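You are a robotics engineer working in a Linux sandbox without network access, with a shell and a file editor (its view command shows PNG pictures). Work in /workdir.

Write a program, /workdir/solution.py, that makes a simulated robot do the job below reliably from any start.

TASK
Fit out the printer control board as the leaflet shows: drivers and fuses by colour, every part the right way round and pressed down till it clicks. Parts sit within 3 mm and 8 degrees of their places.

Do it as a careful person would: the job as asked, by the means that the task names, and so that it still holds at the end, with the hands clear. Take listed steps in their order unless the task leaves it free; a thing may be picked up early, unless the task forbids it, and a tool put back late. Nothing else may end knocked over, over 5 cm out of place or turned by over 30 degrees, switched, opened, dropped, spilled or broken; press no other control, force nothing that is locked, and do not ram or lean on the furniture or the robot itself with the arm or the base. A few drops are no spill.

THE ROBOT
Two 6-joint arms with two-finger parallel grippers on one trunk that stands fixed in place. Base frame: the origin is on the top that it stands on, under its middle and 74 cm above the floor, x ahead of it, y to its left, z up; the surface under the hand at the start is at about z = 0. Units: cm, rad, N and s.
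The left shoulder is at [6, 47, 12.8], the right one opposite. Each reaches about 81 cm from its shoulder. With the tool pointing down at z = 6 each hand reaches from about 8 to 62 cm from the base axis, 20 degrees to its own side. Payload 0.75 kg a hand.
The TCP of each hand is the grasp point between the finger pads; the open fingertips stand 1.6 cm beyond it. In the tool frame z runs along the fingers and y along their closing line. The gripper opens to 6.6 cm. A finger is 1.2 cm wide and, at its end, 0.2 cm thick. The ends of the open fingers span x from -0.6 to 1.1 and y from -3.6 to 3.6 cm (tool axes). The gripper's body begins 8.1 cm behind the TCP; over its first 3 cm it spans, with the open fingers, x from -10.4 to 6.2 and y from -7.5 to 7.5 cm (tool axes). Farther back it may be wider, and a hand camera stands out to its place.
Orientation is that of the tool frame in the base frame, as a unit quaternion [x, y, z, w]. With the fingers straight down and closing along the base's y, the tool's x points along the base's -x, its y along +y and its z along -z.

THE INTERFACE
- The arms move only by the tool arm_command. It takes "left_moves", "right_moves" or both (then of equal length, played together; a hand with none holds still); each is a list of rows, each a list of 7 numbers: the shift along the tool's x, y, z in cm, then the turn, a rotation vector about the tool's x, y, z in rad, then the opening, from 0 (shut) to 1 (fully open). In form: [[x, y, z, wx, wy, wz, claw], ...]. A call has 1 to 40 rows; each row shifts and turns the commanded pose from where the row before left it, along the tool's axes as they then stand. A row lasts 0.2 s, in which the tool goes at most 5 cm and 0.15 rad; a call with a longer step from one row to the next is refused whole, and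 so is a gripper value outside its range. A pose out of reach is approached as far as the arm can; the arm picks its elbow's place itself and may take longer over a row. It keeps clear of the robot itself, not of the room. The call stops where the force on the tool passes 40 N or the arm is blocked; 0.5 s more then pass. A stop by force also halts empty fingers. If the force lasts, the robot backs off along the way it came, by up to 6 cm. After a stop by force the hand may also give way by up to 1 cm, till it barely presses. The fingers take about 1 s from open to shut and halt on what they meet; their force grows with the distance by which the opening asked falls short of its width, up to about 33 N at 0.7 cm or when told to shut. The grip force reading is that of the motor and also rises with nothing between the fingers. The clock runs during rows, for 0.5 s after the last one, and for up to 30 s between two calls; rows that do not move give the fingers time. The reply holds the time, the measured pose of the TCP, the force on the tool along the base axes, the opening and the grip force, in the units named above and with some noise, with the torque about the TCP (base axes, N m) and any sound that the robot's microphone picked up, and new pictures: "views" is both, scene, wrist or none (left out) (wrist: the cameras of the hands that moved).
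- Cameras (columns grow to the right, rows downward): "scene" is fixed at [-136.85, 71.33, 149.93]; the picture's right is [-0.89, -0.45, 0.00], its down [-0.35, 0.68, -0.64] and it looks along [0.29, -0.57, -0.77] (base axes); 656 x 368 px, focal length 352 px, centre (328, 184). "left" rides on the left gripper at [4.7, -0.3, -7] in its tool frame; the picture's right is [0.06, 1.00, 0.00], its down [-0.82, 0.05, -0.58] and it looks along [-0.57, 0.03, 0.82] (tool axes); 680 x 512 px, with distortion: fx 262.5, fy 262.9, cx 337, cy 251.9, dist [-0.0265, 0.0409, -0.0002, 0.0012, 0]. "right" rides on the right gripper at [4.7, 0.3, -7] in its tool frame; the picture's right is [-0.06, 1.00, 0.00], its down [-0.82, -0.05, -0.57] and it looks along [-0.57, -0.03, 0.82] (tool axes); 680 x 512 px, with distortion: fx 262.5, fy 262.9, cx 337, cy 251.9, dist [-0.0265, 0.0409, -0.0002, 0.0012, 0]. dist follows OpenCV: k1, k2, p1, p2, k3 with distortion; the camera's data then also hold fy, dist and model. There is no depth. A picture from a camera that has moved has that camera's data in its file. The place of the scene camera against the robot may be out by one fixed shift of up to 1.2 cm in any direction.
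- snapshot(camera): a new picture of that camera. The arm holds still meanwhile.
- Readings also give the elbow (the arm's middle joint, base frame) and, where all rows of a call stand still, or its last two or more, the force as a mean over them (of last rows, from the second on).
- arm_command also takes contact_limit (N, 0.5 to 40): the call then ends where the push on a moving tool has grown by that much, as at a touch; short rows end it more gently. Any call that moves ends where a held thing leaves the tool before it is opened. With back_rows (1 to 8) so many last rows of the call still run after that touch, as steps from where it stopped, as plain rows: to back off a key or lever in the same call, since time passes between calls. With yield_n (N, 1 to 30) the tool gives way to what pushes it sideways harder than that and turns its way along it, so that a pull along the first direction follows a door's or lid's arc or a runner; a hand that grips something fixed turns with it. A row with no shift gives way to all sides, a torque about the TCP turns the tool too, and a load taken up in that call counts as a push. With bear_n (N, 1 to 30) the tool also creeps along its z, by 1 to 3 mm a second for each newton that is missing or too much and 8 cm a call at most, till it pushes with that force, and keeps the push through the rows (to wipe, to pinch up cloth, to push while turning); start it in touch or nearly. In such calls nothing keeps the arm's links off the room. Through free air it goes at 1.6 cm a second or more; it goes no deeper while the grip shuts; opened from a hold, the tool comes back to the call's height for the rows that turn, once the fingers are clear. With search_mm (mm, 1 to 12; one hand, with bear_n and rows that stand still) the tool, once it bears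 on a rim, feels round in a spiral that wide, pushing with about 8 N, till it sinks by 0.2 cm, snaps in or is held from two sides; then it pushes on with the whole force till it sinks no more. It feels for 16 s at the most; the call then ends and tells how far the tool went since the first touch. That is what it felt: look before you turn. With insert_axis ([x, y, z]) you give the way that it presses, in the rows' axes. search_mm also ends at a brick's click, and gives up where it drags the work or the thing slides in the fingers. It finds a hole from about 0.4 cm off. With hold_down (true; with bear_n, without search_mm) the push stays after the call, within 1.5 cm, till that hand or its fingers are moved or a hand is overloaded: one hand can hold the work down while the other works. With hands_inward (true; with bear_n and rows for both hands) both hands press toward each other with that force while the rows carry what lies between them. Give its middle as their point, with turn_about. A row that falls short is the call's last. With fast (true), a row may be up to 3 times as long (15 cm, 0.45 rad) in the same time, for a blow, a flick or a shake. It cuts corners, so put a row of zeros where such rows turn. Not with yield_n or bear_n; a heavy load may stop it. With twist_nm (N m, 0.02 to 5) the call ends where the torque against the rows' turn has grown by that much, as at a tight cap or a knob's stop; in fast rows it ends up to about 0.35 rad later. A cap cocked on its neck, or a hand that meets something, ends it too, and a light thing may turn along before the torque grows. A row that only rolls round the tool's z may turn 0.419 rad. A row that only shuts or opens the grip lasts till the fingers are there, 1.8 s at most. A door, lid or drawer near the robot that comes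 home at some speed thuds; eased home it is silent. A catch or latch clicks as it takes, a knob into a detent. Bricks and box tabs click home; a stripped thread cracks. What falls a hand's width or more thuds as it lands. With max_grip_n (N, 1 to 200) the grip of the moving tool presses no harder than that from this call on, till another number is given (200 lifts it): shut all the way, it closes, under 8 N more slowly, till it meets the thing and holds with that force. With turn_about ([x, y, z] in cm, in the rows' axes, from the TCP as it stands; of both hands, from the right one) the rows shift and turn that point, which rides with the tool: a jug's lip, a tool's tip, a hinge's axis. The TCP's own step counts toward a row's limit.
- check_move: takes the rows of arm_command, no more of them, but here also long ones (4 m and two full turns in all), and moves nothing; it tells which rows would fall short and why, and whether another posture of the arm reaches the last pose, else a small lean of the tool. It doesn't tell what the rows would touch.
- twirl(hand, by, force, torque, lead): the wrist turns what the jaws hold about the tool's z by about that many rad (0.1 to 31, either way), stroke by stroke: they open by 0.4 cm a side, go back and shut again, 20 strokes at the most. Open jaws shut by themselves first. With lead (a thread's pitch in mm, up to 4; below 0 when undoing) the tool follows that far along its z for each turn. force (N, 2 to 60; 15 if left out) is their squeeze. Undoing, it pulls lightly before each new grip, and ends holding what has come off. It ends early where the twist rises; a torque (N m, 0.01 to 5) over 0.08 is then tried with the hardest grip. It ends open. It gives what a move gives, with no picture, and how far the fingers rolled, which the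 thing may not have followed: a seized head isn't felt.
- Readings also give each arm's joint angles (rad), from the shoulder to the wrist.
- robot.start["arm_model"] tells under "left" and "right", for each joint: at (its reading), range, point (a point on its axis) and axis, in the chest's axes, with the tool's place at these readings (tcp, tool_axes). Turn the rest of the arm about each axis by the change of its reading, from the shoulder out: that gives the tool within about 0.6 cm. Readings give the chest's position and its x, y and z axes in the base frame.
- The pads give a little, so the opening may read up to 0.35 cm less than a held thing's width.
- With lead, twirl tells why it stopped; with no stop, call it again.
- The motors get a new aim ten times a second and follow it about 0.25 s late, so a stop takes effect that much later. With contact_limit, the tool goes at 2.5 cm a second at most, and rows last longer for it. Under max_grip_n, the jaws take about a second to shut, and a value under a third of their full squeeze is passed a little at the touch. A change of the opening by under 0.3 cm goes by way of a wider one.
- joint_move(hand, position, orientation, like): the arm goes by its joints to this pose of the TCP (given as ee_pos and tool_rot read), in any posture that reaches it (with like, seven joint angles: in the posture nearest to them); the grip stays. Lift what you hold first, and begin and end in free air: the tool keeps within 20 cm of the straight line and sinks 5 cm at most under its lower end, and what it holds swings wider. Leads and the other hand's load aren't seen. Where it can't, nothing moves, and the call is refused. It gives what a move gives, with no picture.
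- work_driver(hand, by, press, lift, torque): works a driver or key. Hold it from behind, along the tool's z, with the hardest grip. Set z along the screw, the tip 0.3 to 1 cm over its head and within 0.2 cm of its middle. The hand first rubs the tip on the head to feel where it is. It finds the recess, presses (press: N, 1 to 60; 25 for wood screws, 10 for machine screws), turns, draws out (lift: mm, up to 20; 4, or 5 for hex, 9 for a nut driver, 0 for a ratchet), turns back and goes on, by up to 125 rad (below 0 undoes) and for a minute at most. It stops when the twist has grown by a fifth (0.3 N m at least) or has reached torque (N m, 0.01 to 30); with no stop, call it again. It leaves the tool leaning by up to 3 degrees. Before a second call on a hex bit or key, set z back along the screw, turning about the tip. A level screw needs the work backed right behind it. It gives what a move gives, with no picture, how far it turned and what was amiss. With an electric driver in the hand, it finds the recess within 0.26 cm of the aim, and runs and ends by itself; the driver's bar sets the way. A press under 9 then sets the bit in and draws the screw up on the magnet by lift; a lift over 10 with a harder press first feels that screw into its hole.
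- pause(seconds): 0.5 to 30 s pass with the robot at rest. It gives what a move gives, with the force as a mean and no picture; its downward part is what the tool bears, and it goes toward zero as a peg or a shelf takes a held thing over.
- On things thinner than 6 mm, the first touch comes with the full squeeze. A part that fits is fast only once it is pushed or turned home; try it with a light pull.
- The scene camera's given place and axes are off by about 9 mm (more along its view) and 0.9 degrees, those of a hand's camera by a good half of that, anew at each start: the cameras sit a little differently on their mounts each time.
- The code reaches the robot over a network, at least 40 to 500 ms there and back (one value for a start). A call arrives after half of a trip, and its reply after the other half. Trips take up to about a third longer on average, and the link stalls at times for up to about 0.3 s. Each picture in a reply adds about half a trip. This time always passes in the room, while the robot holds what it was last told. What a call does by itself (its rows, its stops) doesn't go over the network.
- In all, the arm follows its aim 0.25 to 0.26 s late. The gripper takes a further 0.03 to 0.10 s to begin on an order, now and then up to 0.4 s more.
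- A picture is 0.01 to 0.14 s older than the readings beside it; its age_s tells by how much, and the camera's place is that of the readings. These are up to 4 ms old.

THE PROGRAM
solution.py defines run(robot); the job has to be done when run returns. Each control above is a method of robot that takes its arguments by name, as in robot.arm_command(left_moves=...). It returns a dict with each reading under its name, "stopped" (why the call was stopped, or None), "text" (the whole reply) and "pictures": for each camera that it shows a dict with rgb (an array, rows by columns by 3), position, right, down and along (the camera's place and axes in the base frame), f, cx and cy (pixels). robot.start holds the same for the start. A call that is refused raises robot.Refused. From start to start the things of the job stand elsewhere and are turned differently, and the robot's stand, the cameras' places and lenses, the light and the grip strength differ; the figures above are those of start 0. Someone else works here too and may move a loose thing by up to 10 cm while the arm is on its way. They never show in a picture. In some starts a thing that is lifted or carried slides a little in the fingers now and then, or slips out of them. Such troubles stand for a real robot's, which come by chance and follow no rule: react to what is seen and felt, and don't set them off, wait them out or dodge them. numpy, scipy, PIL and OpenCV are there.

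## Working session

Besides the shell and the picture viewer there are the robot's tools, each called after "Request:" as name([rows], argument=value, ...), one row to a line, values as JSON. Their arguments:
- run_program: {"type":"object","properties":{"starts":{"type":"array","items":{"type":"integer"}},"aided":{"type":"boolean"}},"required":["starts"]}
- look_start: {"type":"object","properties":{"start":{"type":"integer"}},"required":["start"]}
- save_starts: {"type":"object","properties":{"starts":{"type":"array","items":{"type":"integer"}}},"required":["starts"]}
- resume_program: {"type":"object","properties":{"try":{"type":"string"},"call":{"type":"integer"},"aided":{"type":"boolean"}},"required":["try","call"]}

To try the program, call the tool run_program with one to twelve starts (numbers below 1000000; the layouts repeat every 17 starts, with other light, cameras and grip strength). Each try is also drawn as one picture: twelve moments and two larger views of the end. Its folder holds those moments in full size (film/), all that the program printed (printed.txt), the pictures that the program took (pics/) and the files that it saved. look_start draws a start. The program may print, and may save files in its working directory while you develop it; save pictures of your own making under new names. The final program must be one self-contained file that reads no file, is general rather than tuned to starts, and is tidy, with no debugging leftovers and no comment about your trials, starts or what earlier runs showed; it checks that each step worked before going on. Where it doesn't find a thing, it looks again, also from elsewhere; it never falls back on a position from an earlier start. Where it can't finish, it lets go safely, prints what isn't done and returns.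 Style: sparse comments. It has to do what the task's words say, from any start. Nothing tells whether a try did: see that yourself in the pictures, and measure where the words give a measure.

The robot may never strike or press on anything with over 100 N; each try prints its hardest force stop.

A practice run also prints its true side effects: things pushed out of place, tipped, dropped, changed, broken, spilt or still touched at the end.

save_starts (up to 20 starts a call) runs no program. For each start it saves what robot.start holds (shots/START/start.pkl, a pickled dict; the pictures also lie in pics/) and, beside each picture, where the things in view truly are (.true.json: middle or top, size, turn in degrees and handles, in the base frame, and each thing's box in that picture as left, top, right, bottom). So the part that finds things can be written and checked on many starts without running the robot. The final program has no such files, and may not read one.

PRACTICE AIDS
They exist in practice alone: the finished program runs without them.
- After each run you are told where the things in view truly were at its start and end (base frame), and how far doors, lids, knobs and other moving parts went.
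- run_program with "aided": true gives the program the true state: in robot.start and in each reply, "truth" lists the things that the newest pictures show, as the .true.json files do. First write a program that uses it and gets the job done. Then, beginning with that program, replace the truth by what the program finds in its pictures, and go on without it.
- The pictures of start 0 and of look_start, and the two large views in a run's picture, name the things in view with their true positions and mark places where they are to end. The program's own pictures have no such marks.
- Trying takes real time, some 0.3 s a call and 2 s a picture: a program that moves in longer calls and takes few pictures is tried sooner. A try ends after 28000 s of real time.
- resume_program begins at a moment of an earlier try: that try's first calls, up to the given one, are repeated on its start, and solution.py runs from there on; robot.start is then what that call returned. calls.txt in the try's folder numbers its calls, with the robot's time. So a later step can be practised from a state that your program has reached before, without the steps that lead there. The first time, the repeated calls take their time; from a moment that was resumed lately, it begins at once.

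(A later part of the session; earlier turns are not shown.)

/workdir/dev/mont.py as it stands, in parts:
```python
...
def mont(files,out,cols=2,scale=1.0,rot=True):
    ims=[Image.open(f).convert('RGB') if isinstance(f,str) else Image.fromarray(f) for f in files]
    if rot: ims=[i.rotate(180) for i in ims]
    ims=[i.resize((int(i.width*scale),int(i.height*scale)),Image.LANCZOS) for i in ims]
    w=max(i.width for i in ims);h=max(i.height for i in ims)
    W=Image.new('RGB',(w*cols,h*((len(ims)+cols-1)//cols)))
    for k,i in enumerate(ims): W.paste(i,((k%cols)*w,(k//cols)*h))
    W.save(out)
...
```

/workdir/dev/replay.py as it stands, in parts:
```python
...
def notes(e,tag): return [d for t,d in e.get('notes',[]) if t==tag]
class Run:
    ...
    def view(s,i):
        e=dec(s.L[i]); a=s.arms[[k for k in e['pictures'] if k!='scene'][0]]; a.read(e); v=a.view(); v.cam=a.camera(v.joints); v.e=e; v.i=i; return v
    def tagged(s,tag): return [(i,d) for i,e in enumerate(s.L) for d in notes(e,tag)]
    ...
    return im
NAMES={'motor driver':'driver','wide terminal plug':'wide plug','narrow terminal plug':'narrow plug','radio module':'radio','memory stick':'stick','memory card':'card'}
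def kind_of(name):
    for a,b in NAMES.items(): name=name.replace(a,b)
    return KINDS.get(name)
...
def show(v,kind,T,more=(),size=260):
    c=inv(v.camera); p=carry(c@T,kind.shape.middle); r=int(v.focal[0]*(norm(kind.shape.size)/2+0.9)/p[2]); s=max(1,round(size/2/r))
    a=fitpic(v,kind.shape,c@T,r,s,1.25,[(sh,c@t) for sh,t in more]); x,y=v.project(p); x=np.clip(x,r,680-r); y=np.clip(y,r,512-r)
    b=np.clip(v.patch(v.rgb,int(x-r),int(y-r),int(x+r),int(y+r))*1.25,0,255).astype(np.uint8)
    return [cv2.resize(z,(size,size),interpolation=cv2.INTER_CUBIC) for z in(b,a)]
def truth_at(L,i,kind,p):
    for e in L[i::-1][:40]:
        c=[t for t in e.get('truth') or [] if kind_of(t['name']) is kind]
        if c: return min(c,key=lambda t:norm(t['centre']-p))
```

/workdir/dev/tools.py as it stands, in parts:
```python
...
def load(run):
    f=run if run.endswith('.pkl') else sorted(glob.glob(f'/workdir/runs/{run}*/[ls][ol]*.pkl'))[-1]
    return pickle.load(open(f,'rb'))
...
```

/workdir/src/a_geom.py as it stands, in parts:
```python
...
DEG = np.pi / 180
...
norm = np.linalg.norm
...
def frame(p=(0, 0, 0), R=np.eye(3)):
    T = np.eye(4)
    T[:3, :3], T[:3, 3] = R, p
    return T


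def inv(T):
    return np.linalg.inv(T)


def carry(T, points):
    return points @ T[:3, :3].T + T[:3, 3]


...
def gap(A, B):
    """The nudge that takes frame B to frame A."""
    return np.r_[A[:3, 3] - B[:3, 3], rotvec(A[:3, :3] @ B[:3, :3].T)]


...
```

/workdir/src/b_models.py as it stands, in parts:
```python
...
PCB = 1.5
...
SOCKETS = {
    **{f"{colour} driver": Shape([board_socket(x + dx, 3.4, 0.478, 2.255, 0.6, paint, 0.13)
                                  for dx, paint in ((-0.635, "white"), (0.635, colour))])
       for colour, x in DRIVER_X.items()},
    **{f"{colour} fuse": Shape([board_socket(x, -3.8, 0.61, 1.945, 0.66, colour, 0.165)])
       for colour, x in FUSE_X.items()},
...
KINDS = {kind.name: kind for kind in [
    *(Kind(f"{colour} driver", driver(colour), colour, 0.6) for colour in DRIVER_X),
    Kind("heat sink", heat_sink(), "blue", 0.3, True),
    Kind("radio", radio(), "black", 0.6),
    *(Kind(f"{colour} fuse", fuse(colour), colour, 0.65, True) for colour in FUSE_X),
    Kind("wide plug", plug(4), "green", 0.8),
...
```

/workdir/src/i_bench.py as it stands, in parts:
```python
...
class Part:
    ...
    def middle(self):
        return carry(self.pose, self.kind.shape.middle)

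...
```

View /workdir/tmp/m.png

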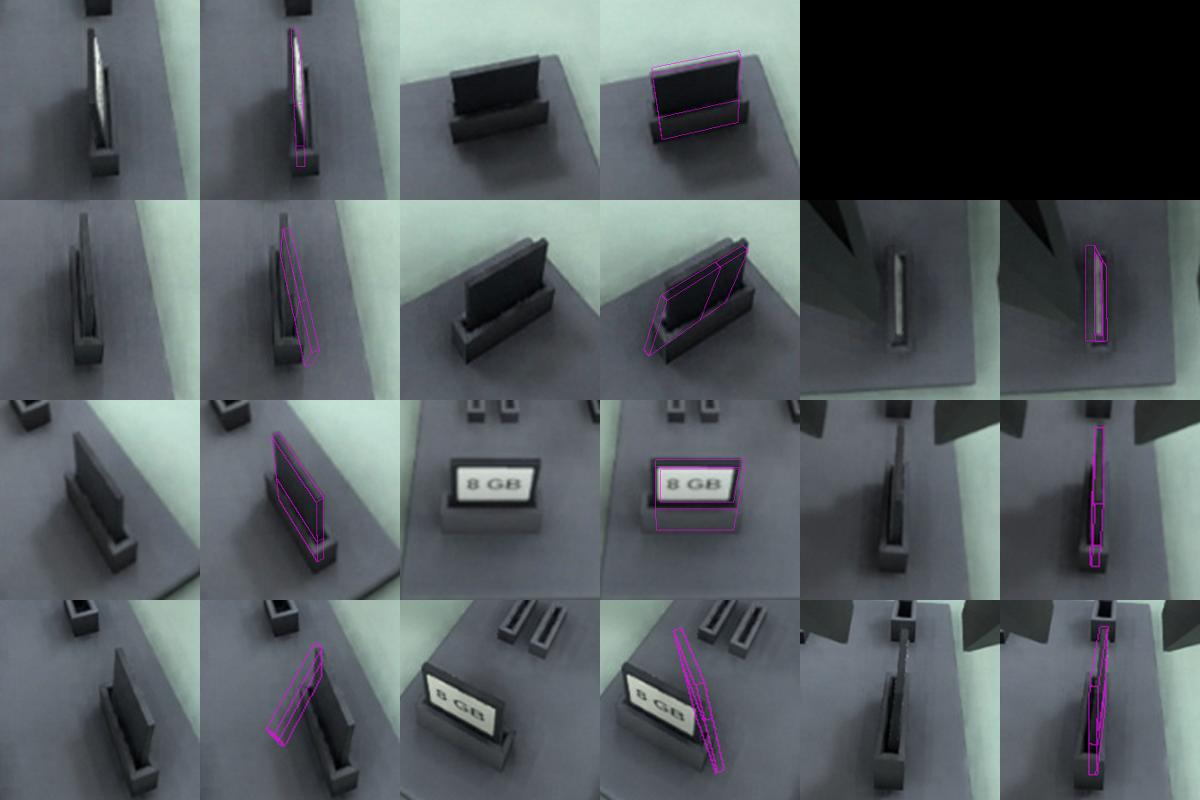

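```bash
cd /workdir; grep " pink driver" runs/021_start26/out.txt | grep -v "stock\|sink\|poise\|hover" | head -24 | cut -c1-150;  for s in 21 23 26 34; do echo == $s; grep " plug" runs/021_start$s/out.txt | grep  "exam\|grip\|pressed" | grep -v "fit -" | head -8 | cut -c1-150; done
```

```text
632 exam pink driver fit 1.67 d [1.4 -1.6 1.1] 3 lead 3.33 at [22.2 9.0 0.6] t1 err [0.2 0.6 -0.4] T0 y1
632 plan pink driver left 3.58 tip [0.0 0.0 7.1] dir [0.0 0.0 -1.0] w 1.54 2.24
633 pre pink driver fit 1.25 d [-0.1 0.5 -0.2] 0 err [0.1 1.2 -0.6] T0 y1
639 grip pink driver miss 0.24 width -0.08 off [-0.1 1.8 -1.4]
640 held pink driver fit -0.25 d [0.2 0.2 0.4] 1 err [0.6 1.0 0.3] T0 y-0
641 held pink driver fit 0.39 d [-0.0 -0.0 0.2] 1 err [1.8 3.7 -0.0] T1 y2
645 down pink driver miss [-0.2 0.3 -2.1 -0.1]
650 pressed pink driver miss [-0.1 0.1 -2.4 1.1] click False
653 held pink driver fit 0.47 d [-0.4 0.1 0.5] 1 err [0.4 2.7 0.4] T1 y1
657 down pink driver miss [0.3 0.0 -1.5 -0.0]
662 pressed pink driver miss [0.1 0.1 -1.1 1.0] click False
667 exam pink driver fit -0.72 d [-0.2 -0.5 1.0] 0 lead 0.46 at [27.2 -5.7 2.1] t0 err [1.0 1.7 -0.7] T0 y1
693 TROUBLE pink driver not found
697 exam pink driver fit -0.68 d [-4.7 -1.3 11.8] 89 lead 0.64 at [27.3 -5.6 2.3] t1 err [1.8 2.7 1.1] T0 y1
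699 exam pink driver fit -3.25 d [-22.9 -9.5 -0.7] 121 lead 0.35 at [24.5 0.0 1.1] t111 err [-26.4 59.5 -11.4] T0 y-45
721 TROUBLE pink driver not found
725 exam pink driver fit -0.71 d [-4.6 -1.1 11.9] 89 lead 1.04 at [27.3 -5.6 2.3] t1 err [1.9 2.9 1.2] T0 y1
727 exam pink driver fit -1.95 d [-20.3 -24.5 1.2] 83 lead 0.66 at [24.7 -1.4 1.3] t79 err [-23.8 44.5 -9.5] T0 y21
749 TROUBLE pink driver not found
752 exam pink driver fit -0.12 d [-2.1 -1.6 10.3] 88 lead 1.33 at [27.3 -5.7 2.2] t1 err [1.9 2.4 -0.4] T0 y2
754 exam pink driver fit -4.31 d [-22.6 -13.5 -2.9] 102 lead 0.12 at [24.5 -0.3 0.8] t96 err [-26.1 55.5 -13.6] T0 y167
776 TROUBLE pink driver not found
780 exam pink driver fit -1.35 d [6.9 -4.2 -1.4] 119 lead 0.30 at [28.4 -5.9 1.0] t39 err [13.4 -0.2 -12.1] T0 y-32
782 exam pink driver fit -2.76 d [-25.2 -9.7 -3.7] 97 lead 0.57 at [24.2 0.0 0.8] t96 err [-28.7 59.3 -14.4] T0 y151
== 21
1665 exam wide plug fit 1.52 d [-0.1 0.6 -0.6] 4 lead 0.61 at [41.5 -11.5 1.1] t1 err [0.5 -2.9 -0.6] T0 y-0
1669 grip wide plug miss 0.03 width -0.10 off [-3.3 1.6 2.4]
1680 pressed wide plug miss [3.8 1.6 6.1 -0.4] click True
1685 exam wide plug fit 0.12 d [1.2 0.1 0.3] 9 lead 0.35 at [24.9 3.5 2.6] t3 err [2.2 -1.8 -1.3] T3 y-0
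1686 exam wide plug fit 0.13 d [1.4 0.1 0.3] 9 lead 0.28 at [24.9 3.5 2.6] t3 err [2.4 -1.8 -1.4] T3 y-0
1716 exam wide plug fit 0.37 d [-0.8 -0.6 -19.8] 91 lead 0.03 at [38.4 29.9 -0.2] t89 err [137.2 262.2 -29.5] T3 y79
1750 exam wide plug fit 0.49 d [0.4 -6.0 -20.6] 99 lead 0.00 at [38.5 29.4 -0.3] t89 err [138.4 256.9 -30.3] T3 y86
1784 exam wide plug fit 0.45 d [0.6 -6.2 -21.8] 103 lead 0.04 at [38.6 29.4 -0.4] t89 err [138.6 256.6 -31.5] T3 y99
== 23
27 exam wide plug fit 1.78 d [-9.3 1.9 -6.2] 2 lead 0.83 at [44.1 -23.6 1.1] t2 err [0.7 2.2 -0.8] T0 y0
1519 exam wide plug fit 1.55 d [-0.0 1.4 0.4] 5 lead 0.68 at [44.1 -23.5 1.1] t2 err [1.1 2.7 -0.6] T0 y-1
1527 exam wide plug fit 1.84 d [4.6 0.2 3.2] 90 lead 0.22 at [44.5 -23.5 1.5] t90 err [1.5 3.1 -0.1] T90 y2
1534 grip wide plug miss 0.32 width -0.13 off [-7.6 -2.7 -3.3]
1541 exam wide plug fit 2.11 d [-3.3 1.8 1.1] 10 lead 0.20 at [16.7 -0.0 1.5] t89 err [0.8 2.6 0.4] T90 y16
1549 grip wide plug miss 0.13 width -0.11 off [-0.4 -0.3 0.4]
1567 pressed wide plug miss [-0.2 -2.2 -2.9 0.3] click False
1579 pressed wide plug miss [-1.3 -3.5 -2.4 -1.0] click False
== 26
1481 exam wide plug fit 1.77 d [-1.9 3.1 1.9] 179 lead 0.41 at [27.3 -39.6 1.1] t1 err [5.0 0.9 -1.3] T0 y1
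1485 grip wide plug miss 0.05 width -0.09 off [-1.5 1.2 0.9]
1535 exam wide plug fit 1.71 d [2.1 0.4 0.1] 1 lead 0.40 at [40.9 -7.7 1.1] t2 err [0.8 3.6 -0.9] T0 y0
1542 grip wide plug miss 0.16 width -0.11 off [1.8 2.3 3.9]
1586 exam wide plug fit 1.72 d [-0.4 -0.4 -2.9] 2 lead 0.44 at [40.8 -7.6 1.1] t1 err [0.7 3.1 -1.3] T0 y2
1589 grip wide plug miss 0.07 width -0.10 off [0.7 0.7 1.0]
1634 exam wide plug fit 1.79 d [-0.5 -0.1 -5.0] 2 lead 0.42 at [41.0 -7.5 1.1] t1 err [0.9 3.7 -1.2] T0 y1
1640 grip wide plug miss 0.10 width -0.10 off [1.6 1.9 0.8]
== 34
1287 exam wide plug fit 1.50 d [-0.6 -0.3 -0.3] 1 lead 0.34 at [18.8 -6.5 1.1] t1 err [3.9 0.9 -0.7] T0 y0
1293 grip wide plug miss 0.14 width -0.07 off [0.7 0.3 -2.9]
1341 exam wide plug fit 2.00 d [-18.6 -10.9 -5.9] 80 lead 1.59 at [16.0 -1.3 0.7] t91 err [3.3 0.3 -0.5] T90 y-0
1347 grip wide plug miss 0.11 width -0.09 off [0.9 -1.7 -1.8]
1354 exam wide plug fit 2.18 d [0.9 -0.1 0.1] 1 lead 1.40 at [18.3 -0.2 0.7] t88 err [4.1 0.0 -0.3] T90 y-0
1357 grip wide plug miss 0.07 width -0.09 off [-0.6 -1.8 -0.4]
1363 pressed wide plug miss [-0.1 0.7 2.2 0.7] click True
1396 exam wide plug fit 0.23 d [9.2 23.9 11.3] 91 lead 0.20 at [24.9 -1.4 2.9] t10 err [2.2 -0.7 1.6] T3 y0
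```

```bash
cd /workdir; grep " pink driver" runs/021_start26/out.txt | grep -v "stock\|sink\|poise\|hover" | sed -n '25,45p' | cut -c1-150; awk '$1>=641 && $1<=663' runs/021_start26/out.txt | grep "press " | cut -c1-150;  awk '$1>=1481 && $1<=1530' runs/021_start26/out.txt | grep -v poise | cut -c1-150; awk '$1>=1287 && $1<=1340' runs/021_start34/out.txt | grep -v poise | cut -c1-150
```

```text
804 TROUBLE pink driver not found
808 exam pink driver fit -0.63 d [-4.6 -1.4 12.0] 89 lead 0.65 at [27.3 -5.6 2.3] t1 err [1.9 2.6 1.3] T0 y1
810 exam pink driver fit -2.56 d [-17.0 -20.3 0.1] 65 lead 0.62 at [25.0 -1.0 1.1] t63 err [-20.5 48.7 -10.6] T0 y51
832 TROUBLE pink driver not found
836 exam pink driver fit -0.55 d [-4.5 -1.3 11.9] 89 lead 1.08 at [27.3 -5.6 2.3] t1 err [2.0 2.7 1.2] T0 y1
838 exam pink driver fit -2.15 d [-16.5 -21.3 1.1] 59 lead 0.25 at [25.1 -1.1 1.2] t58 err [-20.0 47.7 -9.6] T0 y58
860 TROUBLE pink driver not found
864 exam pink driver fit -0.55 d [-4.6 -1.4 12.0] 89 lead 0.87 at [27.3 -5.6 2.3] t1 err [1.9 2.6 1.3] T0 y1
866 exam pink driver fit -3.15 d [-25.7 -9.6 -1.0] 101 lead 0.47 at [24.2 0.0 1.0] t101 err [-29.2 59.4 -11.7] T0 y163
888 TROUBLE pink driver not found
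646 press 8 2.09 [-8.0 17.5 2.9] False
647 press 16 2.09 [-6.2 14.1 13.2] False
648 press 23 2.08 [0.7 -1.2 23.2] False
649 press 29 2.08 [-3.0 6.0 25.6] False
658 press 8 2.08 [4.9 -11.7 10.1] False
659 press 16 2.07 [-5.5 14.5 14.1] False
660 press 23 2.06 [4.4 -12.1 24.4] False
661 press 29 2.06 [3.6 -9.9 29.8] False
1481 exam wide plug fit 1.77 d [-1.9 3.1 1.9] 179 lead 0.41 at [27.3 -39.6 1.1] t1 err [5.0 0.9 -1.3] T0 y1
1481 plan wide plug right 2.10 tip [0.0 -0.2 12.0] dir [0.0 0.0 -1.0] w 3.03 4.13
1482 pre wide plug fit 1.69 d [0.3 -0.3 0.2] 1 err [5.4 0.6 -1.1] T0 y0
1485 grip wide plug miss 0.05 width -0.09 off [-1.5 1.2 0.9]
1486 held wide plug fit 1.59 d [-1.7 1.3 -0.5] 7 err [5.3 1.2 -1.9] T0 y2
1487 held wide plug fit 0.73 d [-1.2 0.2 2.6] 3 err [-1.4 1.1 3.4] T8 y1
1487 hover wide plug board [-0.4 1.0 1.1]
1491 down wide plug miss [2.1 -0.3 -6.7 -0.2]
1494 held wide plug fit 1.00 d [0.2 -0.1 -1.2] 2 err [-1.3 1.1 1.5] T5 y1
1494 hover wide plug board [-0.7 1.0 0.9]
1498 down wide plug miss [1.7 -0.6 -7.3 -0.4]
1501 held wide plug fit 0.99 d [-0.1 -0.1 -0.1] 2 err [-1.5 1.1 1.0] T8 y1
1501 hover wide plug board [-0.5 1.0 0.2]
1505 down wide plug miss [1.9 -1.0 -7.0 -0.1]
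1508 held wide plug fit 1.08 d [0.3 0.1 -0.2] 2 err [-1.5 1.9 1.4] T8 y1
1508 hover wide plug board [-0.8 1.1 0.8]
1512 down wide plug miss [-1.0 0.7 -7.5 -0.2]
1515 held wide plug fit 1.00 d [-0.1 -0.0 0.3] 1 err [-1.0 1.7 1.5] T6 y0
1515 hover wide plug board [-0.6 1.1 0.8]
1519 down wide plug miss [0.0 -1.6 -8.3 -0.2]
1522 held wide plug fit 1.12 d [0.0 -0.0 -0.4] 0 err [-1.2 1.0 1.3] T7 y1
1522 hover wide plug board [-0.7 1.0 0.7]
1526 down wide plug miss [-0.7 -0.7 -7.2 -0.1]
1528 TROUBLE wide plug it did not go in
1287 exam wide plug fit 1.50 d [-0.6 -0.3 -0.3] 1 lead 0.34 at [18.8 -6.5 1.1] t1 err [3.9 0.9 -0.7] T0 y0
1287 plan wide plug right 2.02 tip [0.0 -0.2 12.0] dir [0.0 0.0 -1.0] w 3.03 4.13
1288 pre wide plug fit 1.66 d [0.4 -0.4 0.7] 1 err [4.2 0.5 -0.1] T0 y-0
1293 grip wide plug miss 0.14 width -0.07 off [0.7 0.3 -2.9]
1294 held wide plug fit 1.56 d [-0.8 0.5 -0.2] 4 err [3.7 0.8 0.2] T1 y-0
1295 held wide plug fit 0.27 d [-0.0 -0.1 -0.5] 1 err [3.6 0.5 -0.1] T6 y0
1295 hover wide plug board [-1.0 0.3 0.2]
1299 down wide plug miss [0.8 -0.8 -5.8 -0.2]
1302 held wide plug fit 0.13 d [0.1 -0.0 -0.0] 0 err [4.2 0.3 -0.7] T8 y1
1302 hover wide plug board [-1.1 0.3 0.5]
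1306 down wide plug miss [0.8 -0.7 -5.6 -0.2]
1309 held wide plug fit 0.43 d [-0.2 -0.0 0.3] 1 err [4.2 0.1 0.5] T8 y0
1309 hover wide plug board [-0.8 0.4 0.5]
1313 down wide plug miss [-0.7 -0.5 -6.0 0.0]
1316 held wide plug fit 0.23 d [-0.6 0.0 0.3] 4 err [3.6 -0.1 0.2] T4 y0
1316 hover wide plug board [-0.8 0.3 0.1]
1318 down wide plug miss [0.0 0.4 -6.6 0.0]
1321 held wide plug fit 0.30 d [0.2 0.0 -1.1] 11 err [4.2 -0.0 -0.7] T8 y1
1321 hover wide plug board [-0.9 0.4 0.3]
1325 down wide plug miss [0.8 -1.2 -6.0 -0.3]
1328 held wide plug fit 0.75 d [-0.5 0.1 1.5] 10 err [3.4 0.4 0.6] T19 y1
1328 hover wide plug board [-0.8 0.4 0.6]
1332 down wide plug miss [-0.2 -0.8 -6.2 0.1]
1334 TROUBLE wide plug it did not go in
```

```bash
cd /workdir; cat > tmp/a3.py <<'E'
from replay import *
ims=[]
for r,ii in(('26',(1487,1494,641)),('34',(1295,1302,1359)),('21',(1671,773,822))):
    R=Run('021_start'+r)
    for i in ii:
        i,d=[x for x in R.tagged('hover') if x[0]>=i][0]; kind=KINDS[d['kind']]; S=SOCKETS[d['kind']]
        B=d['goal']@inv(frame((*S.middle[:2],PCB)))
        ims+=show(R.view(i),kind,d['pose'],[(S,B)],size=300)
print(len(ims)); mont(ims,'tmp/m.png',4)
E
./py tmp/a3.py
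```

```text
18
```

View /workdir/tmp/m.png

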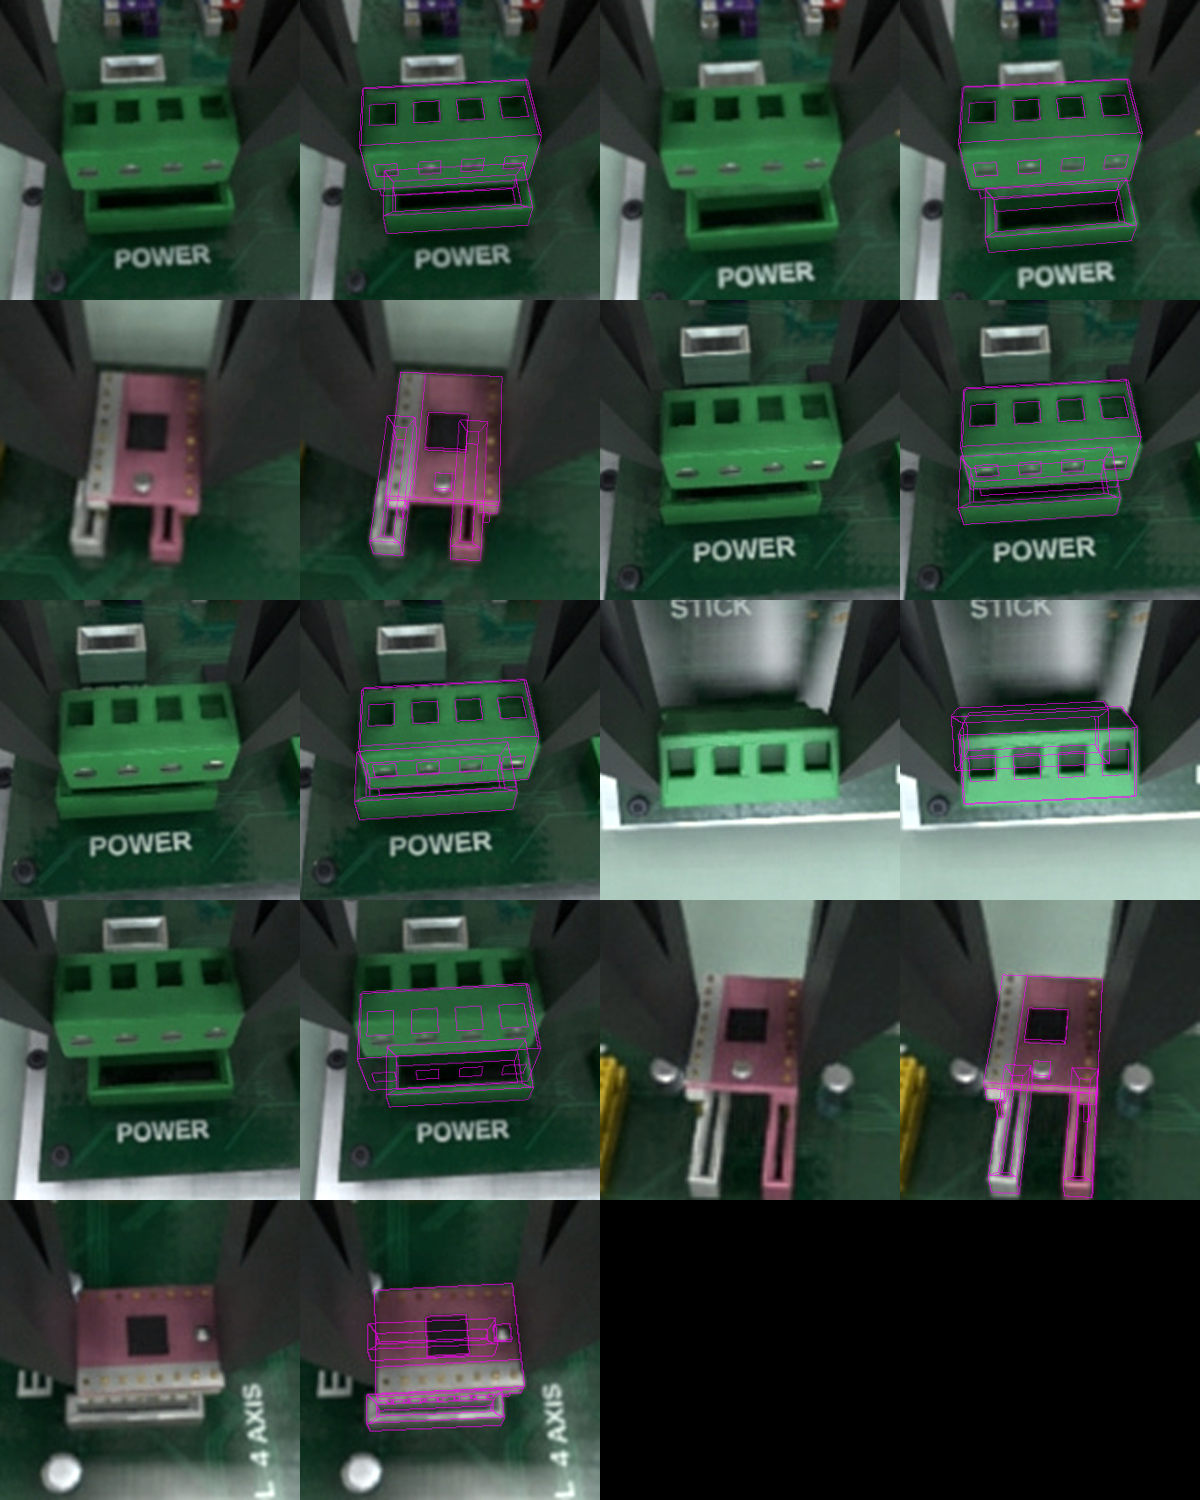

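```bash
cd /workdir; cat > tmp/a6.py <<'E'
from replay import *
np.set_printoptions(precision=0,suppress=True)
for r in('21','23','26','34'):
    R=Run('021_start'+r); print('==',r); s=''
    for i,e in enumerate(R.L):
        for d in notes(e,'grip'):
            if s: print(s)
            s='%d %s'%(i,d['kind']); n=0; p0=None
        for d in notes(e,'held'):
            n+=1
            if n>2: continue
            kind=KINDS[d['kind']]; mid=carry(d['pose'],kind.shape.middle); t=truth_at(R.L,i,kind,mid)
            tl=lambda T:np.arccos(T[2,2].clip(-1,1))/DEG
            hand=d['pose']@inv(d['held']); g=gap(inv(hand)@d['found'],d['held']); dm=carry(inv(hand)@d['found'],kind.shape.middle)-carry(d['held'],kind.shape.middle)
            s+=' |pred %.0f est %.0f T%d d %s r%.0f'%(tl(d['pose']),tl(d['found']),t['tilt'],(dm*10).round().astype(int),g[4]/DEG)
    print(s)
    print({e['stopped'] for e in R.L[1:]}, {str(e.get('heard')) for e in R.L})
E
./py tmp/a6.py | sed 's/  */ /g' | awk '/^==/||/^\{/{print;next} {k=$2 $3; c[k]++; if(c[k]<=3) print} /^==/{delete c}' | head -70; grep -i -h "slid\|slip" runs/021_start*/printed.txt runs/021_start*/calls.txt | head
```

```text
== 21
29 purple driver |pred 0 est 1 T0 d [0 0 0] r1 |pred 0 est 2 T1 d [ 0 0 -1] r-2
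280 red driver |pred 1 est 1 T0 d [1 0 0] r0 |pred 1 est 1 T1 d [0 0 0] r-1
341 red driver |pred 1 est 2 T0 d [1 0 0] r1 |pred 0 est 0 T2 d [ 0 0 -1] r-0
491 yellow driver |pred 1 est 3 T1 d [0 0 0] r3 |pred 0 est 4 T2 d [ 0 0 -1] r-5
761 pink driver
771 pink driver |pred 0 est 0 T1 d [1 0 0] r-0 |pred 0 est 2 T1 d [ 1 0 -1] r2
820 pink driver |pred 1 est 1 T1 d [-1 0 0] r-2 |pred 0 est 1 T1 d [0 0 0] r-0
988 heat sink |pred 1 est 7 T1 d [1 0 0] r-6 |pred 0 est 3 T7 d [ 0 0 -1] r3
1014 heat sink |pred 3 est 7 T3 d [2 0 0] r5 |pred 0 est 2 T5 d [ 0 0 -1] r-1
1031 heat sink |pred 1 est 3 T0 d [0 0 0] r-3 |pred 0 est 0 T4 d [0 0 0] r1
1315 radio |pred 1 est 0 T2 d [-1 0 -2] r1 |pred 0 est 1 T2 d [0 1 0] r-1
1341 brown fuse |pred 90 est 91 T90 d [ 0 0 -1] r1 |pred 0 est 1 T1 d [0 0 0] r1
1397 brown fuse |pred 89 est 88 T89 d [-2 0 1] r2 |pred 0 est 0 T1 d [0 0 1] r0
1502 red fuse |pred 90 est 89 T90 d [-1 0 0] r1 |pred 0 est 1 T2 d [ 0 0 -1] r-0
1540 red fuse |pred 74 est 76 T73 d [-1 -1 -1] r2 |pred 0 est 2 T3 d [ 1 0 -1] r2
1583 blue fuse |pred 89 est 96 T91 d [0 0 1] r-7 |pred 0 est 5 T5 d [0 1 1] r6
1604 blue fuse |pred 66 est 64 T64 d [-1 0 -1] r2 |pred 1 est 0 T1 d [0 1 0] r0
1669 wide plug |pred 2 est 2 T1 d [ 1 -1 4] r0 |pred 1 est 1 T2 d [0 0 1] r0
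1968 narrow plug |pred 2 est 1 T1 d [-2 0 -2] r-2 |pred 1 est 4 T1 d [ 1 0 -2] r3
2024 narrow plug |pred 2 est 4 T1 d [2 0 0] r2 |pred 0 est 1 T3 d [ 1 0 -2] r-1
2079 narrow plug |pred 3 est 3 T3 d [ 2 0 -2] r0 |pred 1 est 0 T1 d [1 0 0] r-0
2303 relay |pred 4 est 4 T3 d [-3 0 2] r4 |pred 1 est 1 T3 d [ 1 0 -1] r-2
2367 relay |pred 3 est 4 T3 d [-1 0 -1] r3 |pred 0 est 3 T6 d [0 0 0] r2
2397 relay |pred 91 est 92 T89 d [ 2 -1 0] r1 |pred 1 est 1 T179 d [ 1 1 -3] r-1
2502 stick |pred 0 est 1 T1 d [1 0 0] r1 |pred 0 est 1 T1 d [ 1 0 -1] r-0
{None} {'pop', 'snap', 'None'}
== 23
33 purple driver |pred 1 est 2 T0 d [0 0 0] r1 |pred 0 est 0 T2 d [0 0 0] r-1
299 red driver |pred 0 est 2 T0 d [0 0 0] r2 |pred 0 est 2 T2 d [0 0 0] r-1
328 yellow driver |pred 2 est 3 T0 d [2 0 0] r-2 |pred 0 est 2 T3 d [ 1 0 -1] r2
1124 brown fuse |pred 90 est 89 T90 d [0 0 0] r2
1397 red fuse |pred 89 est 91 T90 d [0 0 0] r-1 |pred 1 est 1 T1 d [0 0 0] r2
1534 wide plug |pred 89 est 92 T90 d [3 0 2] r2
1549 wide plug |pred 89 est 90 T90 d [-1 0 0] r-1 |pred 0 est 3 T1 d [0 0 0] r-3
1867 stick |pred 1 est 2 T1 d [1 0 0] r2 |pred 0 est 4 T1 d [ 1 0 -1] r4
{None, 'stopped in row 3 (left hand): the force on the tool passed its limit at 40 N (the readings are from after the stop); the commanded pose is now the measured one'} {'pop', 'snap', 'None'}
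== 26
41 purple driver |pred 1 est 3 T0 d [0 0 0] r2 |pred 0 est 2 T1 d [0 0 0] r-2
357 yellow driver |pred 1 est 4 T1 d [1 0 0] r3 |pred 0 est 3 T4 d [ 1 0 -1] r-3
1002 radio |pred 0 est 2 T1 d [-1 0 -2] r-1 |pred 1 est 1 T2 d [-1 0 1] r-0
1360 blue fuse |pred 91 est 88 T90 d [-2 0 -1] r-2 |pred 1 est 2 T3 d [ 2 -2 1] r-3
2259 stick |pred 1 est 1 T2 d [-2 0 -1] r-0 |pred 0 est 1 T1 d [ 0 0 -1] r0
{None, 'stopped in row 6 (left hand): the force on the tool passed its limit at 40 N (the readings are from after the stop); the commanded pose is now the measured one'} {'pop', 'snap', 'None'}
== 34
871 radio |pred 2 est 3 T2 d [-1 0 1] r-1 |pred 1 est 1 T2 d [0 0 1] r-1
{None, 'stopped in row 4 (right hand): the force on the tool passed its limit at 40 N (the readings are from after the stop); the commanded pose is now the measured one', 'stopped in row 3 (right hand): the force on the tool passed its limit at 52 N (the readings are from after the stop); the commanded pose is now the measured one', 'stopped in row 7 (left hand): the force on the tool passed its limit at 40 N (the readings are from after the stop); the commanded pose is now the measured one', 'stopped in row 3 (right hand): the force on the tool passed its limit at 46 N (the readings are from after the stop); the commanded pose is now the measured one', 'stopped in row 4 (left hand): the held thing left the tool; the commanded pose is now the measured one'} {'pop', 'snap', 'None', 'snap, pop'}
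```

```bash
cd /workdir; cat > tmp/a7.py <<'E'
from replay import *
np.set_printoptions(precision=0,suppress=True)
tl=lambda T:np.arccos(T[2,2].clip(-1,1))/DEG
for r in('21','23','26','34'):
    R=Run('021_start'+r); print('==',r); last=''
    for i,e in enumerate(R.L):
        if 'pop' in str(e.get('heard')) or e.get('stopped'): print(i,e.get('heard'),(e.get('stopped') or '')[28:75],'after',last,'next',[t for x in R.L[i:i+2] for t,_ in x.get('notes',[]) if t!='view'])
        for t,d in e.get('notes',[]):
            if 'name' in d: last='%d %s %s'%(i,t,d['name'])
        for d in notes(e,'grip'): h0=None
        for d in notes(e,'held'):
            kind=KINDS[d['kind']]; hand=d['pose']@inv(d['held'])
            if h0 is None: h0=d['held']; e0=None
            P=hand@h0; mid=carry(P,kind.shape.middle); t=truth_at(R.L,i,kind,mid); err=np.r_[(t['centre']-mid)*10,t['tilt']-tl(P)]
            if e0 is not None and (norm((err-e0)[:3])>3.5 or abs(err[3]-e0[3])>6) and not prev_hover: print('  slide?',i,d['name'],e0,err)
            e0=err; prev_hover=bool(notes(e,'hover'))
E
./py tmp/a7.py | sed 's/  */ /g' | cut -c1-170
```

```text
== 21
 slide? 282 red driver [-3. 4. 0. -1.] [-3. 1. 2. 1.]
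 slide? 493 yellow driver [-6. 4. -1. 0.] [-2. 2. 1. -1.]
 slide? 773 pink driver [-5. 3. 0. 1.] [-3. 2. 3. 0.]
998 pop after 993 down heat sink of the purple driver next ['pressed']
1037 pop after 1036 down heat sink of the red driver next ['pressed']
 slide? 1052 heat sink of the yellow driver [-2. -1. 2. -0.] [-4. 3. 4. 1.]
 slide? 1081 heat sink of the yellow driver [-6. 2. 2. -4.] [-3. 4. 5. -0.]
1086 pop after 1085 down heat sink of the yellow driver next ['pressed']
 slide? 1253 heat sink of the pink driver [-6. 2. 1. 1.] [3. 3. 1. 0.]
 slide? 1343 brown fuse [-1. 3. 2. -0.] [-3. -0. 1. 1.]
 slide? 1399 brown fuse [-3. 6. 1. -0.] [-2. 2. -3. -1.]
 slide? 1542 red fuse [-2. 5. 6. -1.] [-2. -1. 3. 1.]
 slide? 1586 blue fuse [-4. -0. 3. 2.] [-2. 1. -5. -2.]
 slide? 1671 wide plug [-4. 5. 2. -1.] [1. 2. 3. 2.]
 slide? 2305 relay [-0. 1. 1. -1.] [-1. 5. -1. -1.]
 slide? 2399 relay [ 5. 5. 5. -2.] [ -7. 3. 6. 178.]
== 23
 slide? 330 yellow driver [-1. 1. -1. -2.] [-1. -5. -1. 1.]
338 None : the force on the tool passed its limit at 40 after 334 down yellow driver next []
 slide? 893 heat sink of the purple driver [-7. -5. -1. -1.] [ 6. -3. -3. -0.]
896 pop after 895 poise heat sink of the purple driver next ['poise', 'down']
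919 pop after 914 down heat sink of the red driver next ['pressed']
 slide? 940 heat sink of the red driver [-3. -2. -1. 0.] [-1. -4. 2. 0.]
 slide? 990 heat sink of the yellow driver [-5. -4. 0. -5.] [-1. -3. 2. 2.]
998 pop after 994 down heat sink of the yellow driver next ['pressed']
 slide? 1139 brown fuse [-3. 2. 0. -0.] [-0. -4. -5. 0.]
 slide? 1846 relay [-12. -8. 1. -0.] [ -3. -4. 12. 168.]
== 26
345 pop after 341 down red driver next ['pressed']
907 pop after 902 down heat sink of the purple driver next ['pressed']
 slide? 929 heat sink of the red driver [ 3. -5. 5. -0.] [-4. -2. 5. -1.]
 slide? 950 heat sink of the yellow driver [ 1. 2. -0. -0.] [-4. -3. 0. 1.]
955 pop after 954 down heat sink of the yellow driver next ['pressed']
 slide? 969 heat sink of the pink driver [2. 2. 0. 2.] [-1. -3. 2. 1.]
988 pop after 987 poise heat sink of the pink driver next ['poise', 'down']
 slide? 1362 blue fuse [-1. 3. 0. -1.] [-0. -3. -3. -0.]
1368 pop after 1366 down blue fuse next ['held', 'hover']
 slide? 1487 wide plug [-7. 0. 1. -2.] [-2. -1. -2. 2.]
 slide? 1544 wide plug [-0. -3. 2. -3.] [ 2. -1. 1. 3.]
 slide? 1749 wide plug [-0. -4. 3. -0.] [ 2. -2. 1. 1.]
2077 pop after 2074 down narrow plug next ['held', 'hover', 'poise']
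2326 None : the force on the tool passed its limit at 40 after 2325 pre card next ['settle']
== 34
575 pop after 574 pressed yellow driver next ['check', 'done']
807 snap, pop after 806 hover heat sink of the purple driver next ['poise', 'poise']
828 pop after 827 down heat sink of the red driver next ['pressed']
861 pop after 860 down heat sink of the pink driver next ['pressed']
920 None ): the force on the tool passed its limit at 52 after 916 down brown fuse next []
934 None ): the force on the tool passed its limit at 40 after 933 grip brown fuse next []
936 None ): the force on the tool passed its limit at 46 after 933 grip brown fuse next []
1159 pop after 1158 exam blue fuse next ['exam']
 slide? 1591 narrow plug [-142. -307. -2. -65.] [ -4. 2. -21. 6.]
1600 None : the force on the tool passed its limit at 40 after 1599 poise narrow plug next ['down']
1611 None : the held thing left the tool; the commanded p after 1608 down narrow plug next []
1675 pop after 1672 down relay next ['held', 'hover', 'poise']
```

```bash
cd /workdir; cat > tmp/a8.py <<'E'
from replay import *
for r in('21','23','26','34'):
    L=load('021_start'+r); print('==',r); last=''; s=''
    for i,e in enumerate(L):
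        for t,d in e.get('notes',[]):
            if 'name' in d: last='%s'%(d['name'].replace('heat sink of the','sink').replace(' driver',''))
        if e.get('heard'): s+='%d %s[%s]; '%(i,e['heard'],last)
    print(s)
    T={}
    for e in L:
        for t in e.get('truth') or []:
            if kind_of(t['name']): T[t['name']+(str(round(t['centre'][1]/3.3)) if 'sink' in t['name'] else '')]=t
    print('; '.join('%s z%.1f T%d'%(k.replace(' motor driver',''),t['centre'][2],t['tilt']) for k,t in T.items() if t['centre'][2]>1.8))
print(L[807]['text'][:1500]); print(L[807]['truth'] if L[807].get('truth') else L[806]['truth'][:2])
E
./py tmp/a8.py | cut -c1-1600
```

```text
== 21
34 snap[purple]; 348 snap[red]; 497 snap[yellow]; 998 pop[sink purple]; 1019 snap[sink purple]; 1036 snap[sink red]; 1037 pop[sink red]; 1085 snap[sink yellow]; 1086 pop[sink yellow]; 1328 snap[radio]; 1405 snap[brown fuse]; 1554 snap[red fuse]; 1618 snap[blue fuse]; 1679 snap[wide plug]; 2279 snap[narrow plug]; 2519 snap[stick]; 
purple z2.0 T0; red z2.2 T0; yellow z2.0 T0; pink z2.2 T10; wide terminal plug z2.7 T3; narrow terminal plug z3.0 T3; radio module z2.2 T3; memory card z2.2 T5; memory stick z3.7 T0; heat sink7 z3.7 T1; heat sink4 z3.5 T0; brown fuse z2.5 T0; blue fuse z2.9 T22; heat sink-2 z2.6 T0; red fuse z2.5 T3; heat sink-7 z4.2 T1; heat sink1 z3.1 T0; heat sink0 z3.2 T0; heat sink-1 z3.1 T0
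== 23
40 snap[purple]; 317 snap[red]; 896 pop[sink purple]; 897 snap[sink purple]; 919 pop[sink red]; 943 snap[sink red]; 969 snap[sink yellow]; 998 pop[sink yellow]; 1022 snap[sink yellow]; 1045 snap[sink pink]; 1143 snap[brown fuse]; 1423 snap[red fuse]; 1692 snap[wide plug]; 1876 snap[stick]; 
purple z2.0 T0; red z2.0 T0; yellow z2.2 T0; pink z2.2 T0; brown fuse z2.5 T3; red fuse z2.5 T3; wide terminal plug z2.7 T6; memory card z2.2 T6; memory stick z3.8 T2; heat sink3 z3.3 T0; heat sink-1 z3.1 T0; heat sink-6 z3.6 T0; heat sink1 z3.4 T0; heat sink0 z3.2 T0; heat sink-2 z3.2 T0; heat sink-3 z3.2 T0
== 26
48 snap[purple]; 344 snap[red]; 345 pop[red]; 627 snap[yellow]; 906 snap[sink purple]; 907 pop[sink purple]; 934 snap[sink red]; 953 snap[sink yellow]; 955 pop[sink yellow]; 972 snap[sink pink]; 988 pop[sink pink]; 989 snap[sink pink]; 1010 snap[radio]; 1041 snap[brown fuse]; 1343 snap[red fuse]; 1366 snap[blue fuse]; 1368 pop[blue fuse]; 1476 snap[blue fuse]; 1805 snap[wide plug]; 2074 snap[narrow plug]; 2077 pop[narrow plug]; 2186 snap[narrow plug]; 2246 snap[relay]; 2267 snap[stick]; 
purple z2.2 T0; red z2.2 T0; yellow z2.2 T0; pink z2.2 T0; wide terminal plug z2.7 T3; relay z3.0 T4; radio module z2.2 T4; memory stick z3.8 T3; heat sink-2 z3.2 T0; heat sink1 z3.2 T0; red fuse z2.5 T2; heat sink6 z3.4 T3; memory card z2.2 T6; heat sink2 z3.3 T0; brown fuse z2.5 T2; blue fuse z2.5 T1; narrow terminal plug z2.7 T5; heat sink0 z3.2 T0; heat sink-1 z3.2 T0
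== 34
91 snap[purple]; 424 snap[red]; 573 snap[yellow]; 575 pop[yellow]; 601 snap[pink]; 807 snap, pop[sink purple]; 827 snap[sink red]; 828 pop[sink red]; 843 snap[sink yellow]; 860 snap[sink pink]; 861 pop[sink pink]; 878 snap[radio]; 963 snap[brown fuse]; 994 snap[red fuse]; 1037 snap[blue fuse]; 1159 pop[blue fuse]; 1362 snap[wide plug]; 1510 snap[narrow plug]; 1673 snap[relay]; 1675 pop[relay]; 1678 snap[relay]; 1754 snap[stick]; 
purple z2.0 T0; red z2.0 T0; pink z2.1 T6; blue fuse z2.4 T1; narrow terminal plug z2.7 T4; radio module z2.2 T1; memory card z2.2 T3; memory stick z3.7 T1; heat sink1 z2.9 T0; heat sink-9 z2.9 T1; heat sink-10 z3.0 T1; yellow z2.2 T2; brown fuse z2.4 T0; red fuse z2.4 T2; wide terminal plug z2.8 T11; relay z3.0 T5; heat sink2 z2.9 T1; heat sink0 z3.1 T0; heat sink-1 z3.1 T0; heat sink-2 z3.1 T0; heat sink-3 z3.3 T70
time_s: 3571.5
left_ee_pos: [32.25, -0.47, 4.42]
left_tool_rot: [-0.026, 0.995, 0.012, 0.09]
left_force: [4.8, -9.7, 2.8]
left_ft_torque: [0.11, 0.2, 0.08]
left_width: 1.84
left_gripper_force: 28.4
left_joint angles: [1.129, 0.71, 0.0, 1.117, -0.183, 1.267, 1.232]
left_elbow: [16.25, 25.33, 31.77]
right_ee_pos: [26.33, -36.07, 21.09]
right_tool_rot: [-0.521, 0.853, 0.014, -0.005]
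right_force: [2.4, 1.5, 0.6]
right_ft_torque: [0.01, -0.12, -0.01]
right_width: 6.58
right_gripper_force: 0.0
right_joint angles: [0.469, -0.415, 0.0, 2.039, 0.028, 1.531, -0.63]
right_elbow: [-0.23, -50.11, 42.5]
left joints allow a turn about the tool's z of: [4.189, -1.745]
chest position: [-0.01, 0.01, 12.79]
chest axes: [[1.0, 0.0, 0.0], [0.0, 1.0, 0.0], [0.0, 0.0, 1.0]]
heard: snap, pop
[{'name': 'purple motor driver', 'centre': [32.1, -0.9, 2.0], 'size': [1.6, 2.0, 1.1], 'yaw': -90.0, 'tilt': 3, 'foot_top_z': [1.4, 2.7]}, {'name': 'red motor driver', 'centre': [32.1, -4.3, 2.0], 'size': [1.6, 2.0, 1.1], 'yaw': -91.0, 'tilt': 0, 'foot_top_z': [1.5, 2.6]}, {'name': 'yellow motor driver', 'centre': [32.1, -7.6, 2.2], 'size': [1.6, 2.0, 1.1], 'yaw': -90.0, 'tilt': 0, 'foot_top_z': [1.6, 2.7]}, {'name': 'pink motor driver', 'centre': [32.1, -10.9, 2.0], 'size': [1.6, 2.0, 1.1], 'yaw': -89.0, 'tilt': 0, 'foot_top_z': [1.5, 2.6]}, {'name': 'heat sink', 'centre': [32.0, -0.9, 3.1], 'size': [1.9, 1.4, 1.6], 'yaw': 90.0, 'tilt': 4, 'foot_top_z': [2.3, 4.0]}, {'name': 'driver holder', 'centre': [31.9, 13.6, 0.9], 'size': [10.4, 15.6, 1.8], 'yaw': -96.0, 'tilt': 0, 'foot_top_z': [0.0, 1.8]}, {'name': 'fuse holder', 'centre': [19.2, -26.3, 0.7], 'size': [11.2, 15.6, 1.4], 'yaw': -97.0, 'tilt': 0, 'foot_top_z': [0.0, 1.4]}, {'name': 'leaflet', 'centre': [56.8, 0.8, 13.3], 'size': [42.0, 19.3, 26.5], 'yaw': -90.0, 'tilt': 0, 'foot_top_z': [0.0, 26.5]}, {'name': 'spur gear', 'centre': [38.7, 32.5, 0.6], 'size': [4.9, 4.8, 1.2], 'yaw': -90.0, 'tilt': 0, 'foot_top_z': [0.0, 1.2]}, {'name': 'large gear', 'centre': [24.2, 33.0, 0.8], 'size': [4.9, 4.8, 1.5], 'yaw': -90.0, 'tilt': 0, 'foot_top_z': [0.0, 1.5]}, {'name': 'new tyre', 'centre': [26.4, -70.5, 2.2], 'size': [10.5, 10.3, 4.4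], 'yaw': -90.0, 'tilt': 0, 'foot_top_z': [0.0, 4.4]}]
```

```bash
cd /workdir; cp -r src tmp/src_ctx5; cat > tmp/a3.py <<'E'
from replay import *
ims=[]
for r,ii in(('23',(27,1527)),('34',(1287,1341,1354)),('26',(1481,))):
    R=Run('021_start'+r)
    for i in ii:
        d=notes(R.L[i],'exam')[0]
        for k in d['views'][:2]: ims+=show(R.view(k),KINDS[d['kind']],d['found'],size=300)[:1]
print(len(ims)); mont(ims,'tmp/m.png',4)
E
./py tmp/a3.py
```

```text
12
```

View /workdir/tmp/m.png

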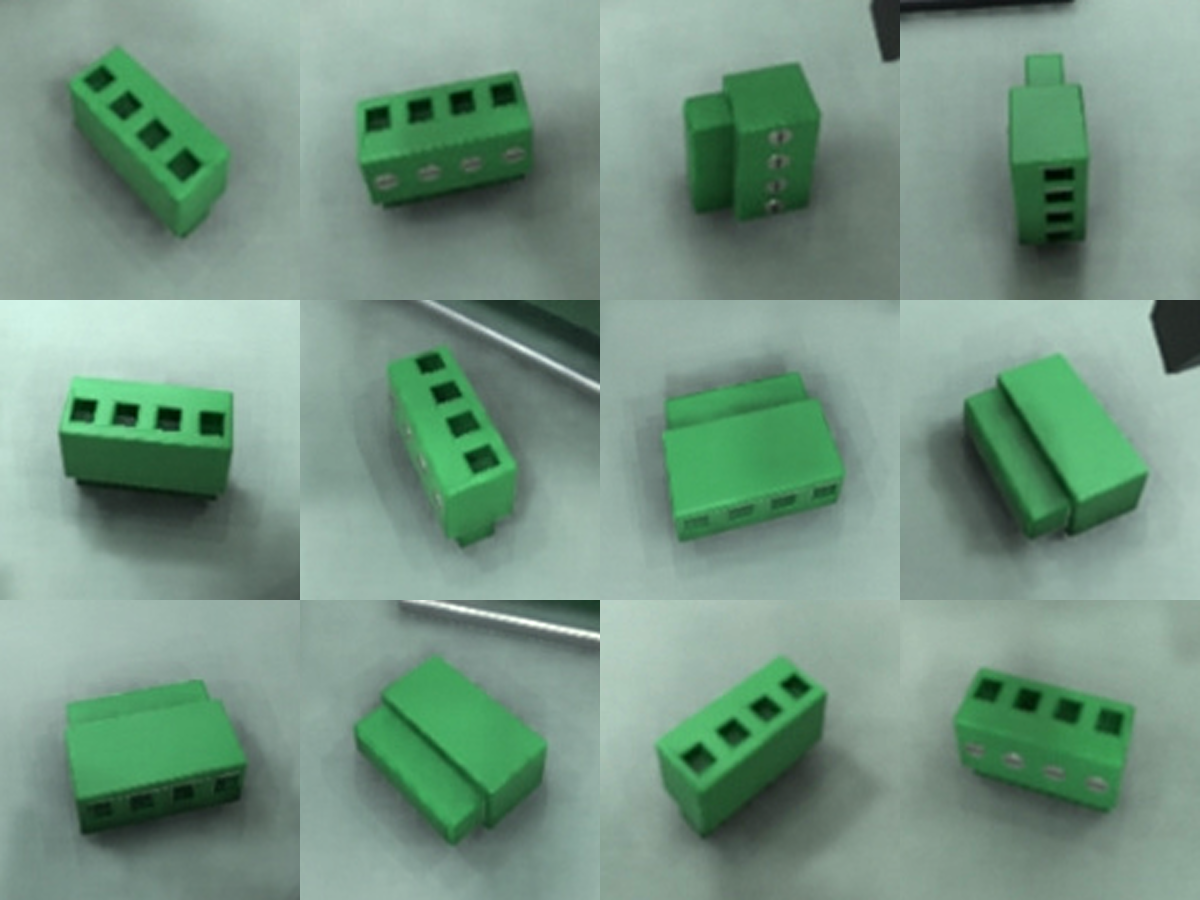

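```bash
cd /workdir; cat > tmp/a3.py <<'E'
from replay import *
ims=[]
for r,ii in(('21',(989,1095,1316,1342,2304,2503)),('26',(1003,1361)),('34',(872,))):
    R=Run('021_start'+r)
    for i in ii:
        d=notes(R.L[i],'held')[0]
        for k in d['views'][:2]: ims+=show(R.view(k),KINDS[d['kind']],d['found'],size=330)
print(len(ims)); mont(ims[:16],'tmp/m.png',4)
E
./py tmp/a3.py
```

```text
18
```

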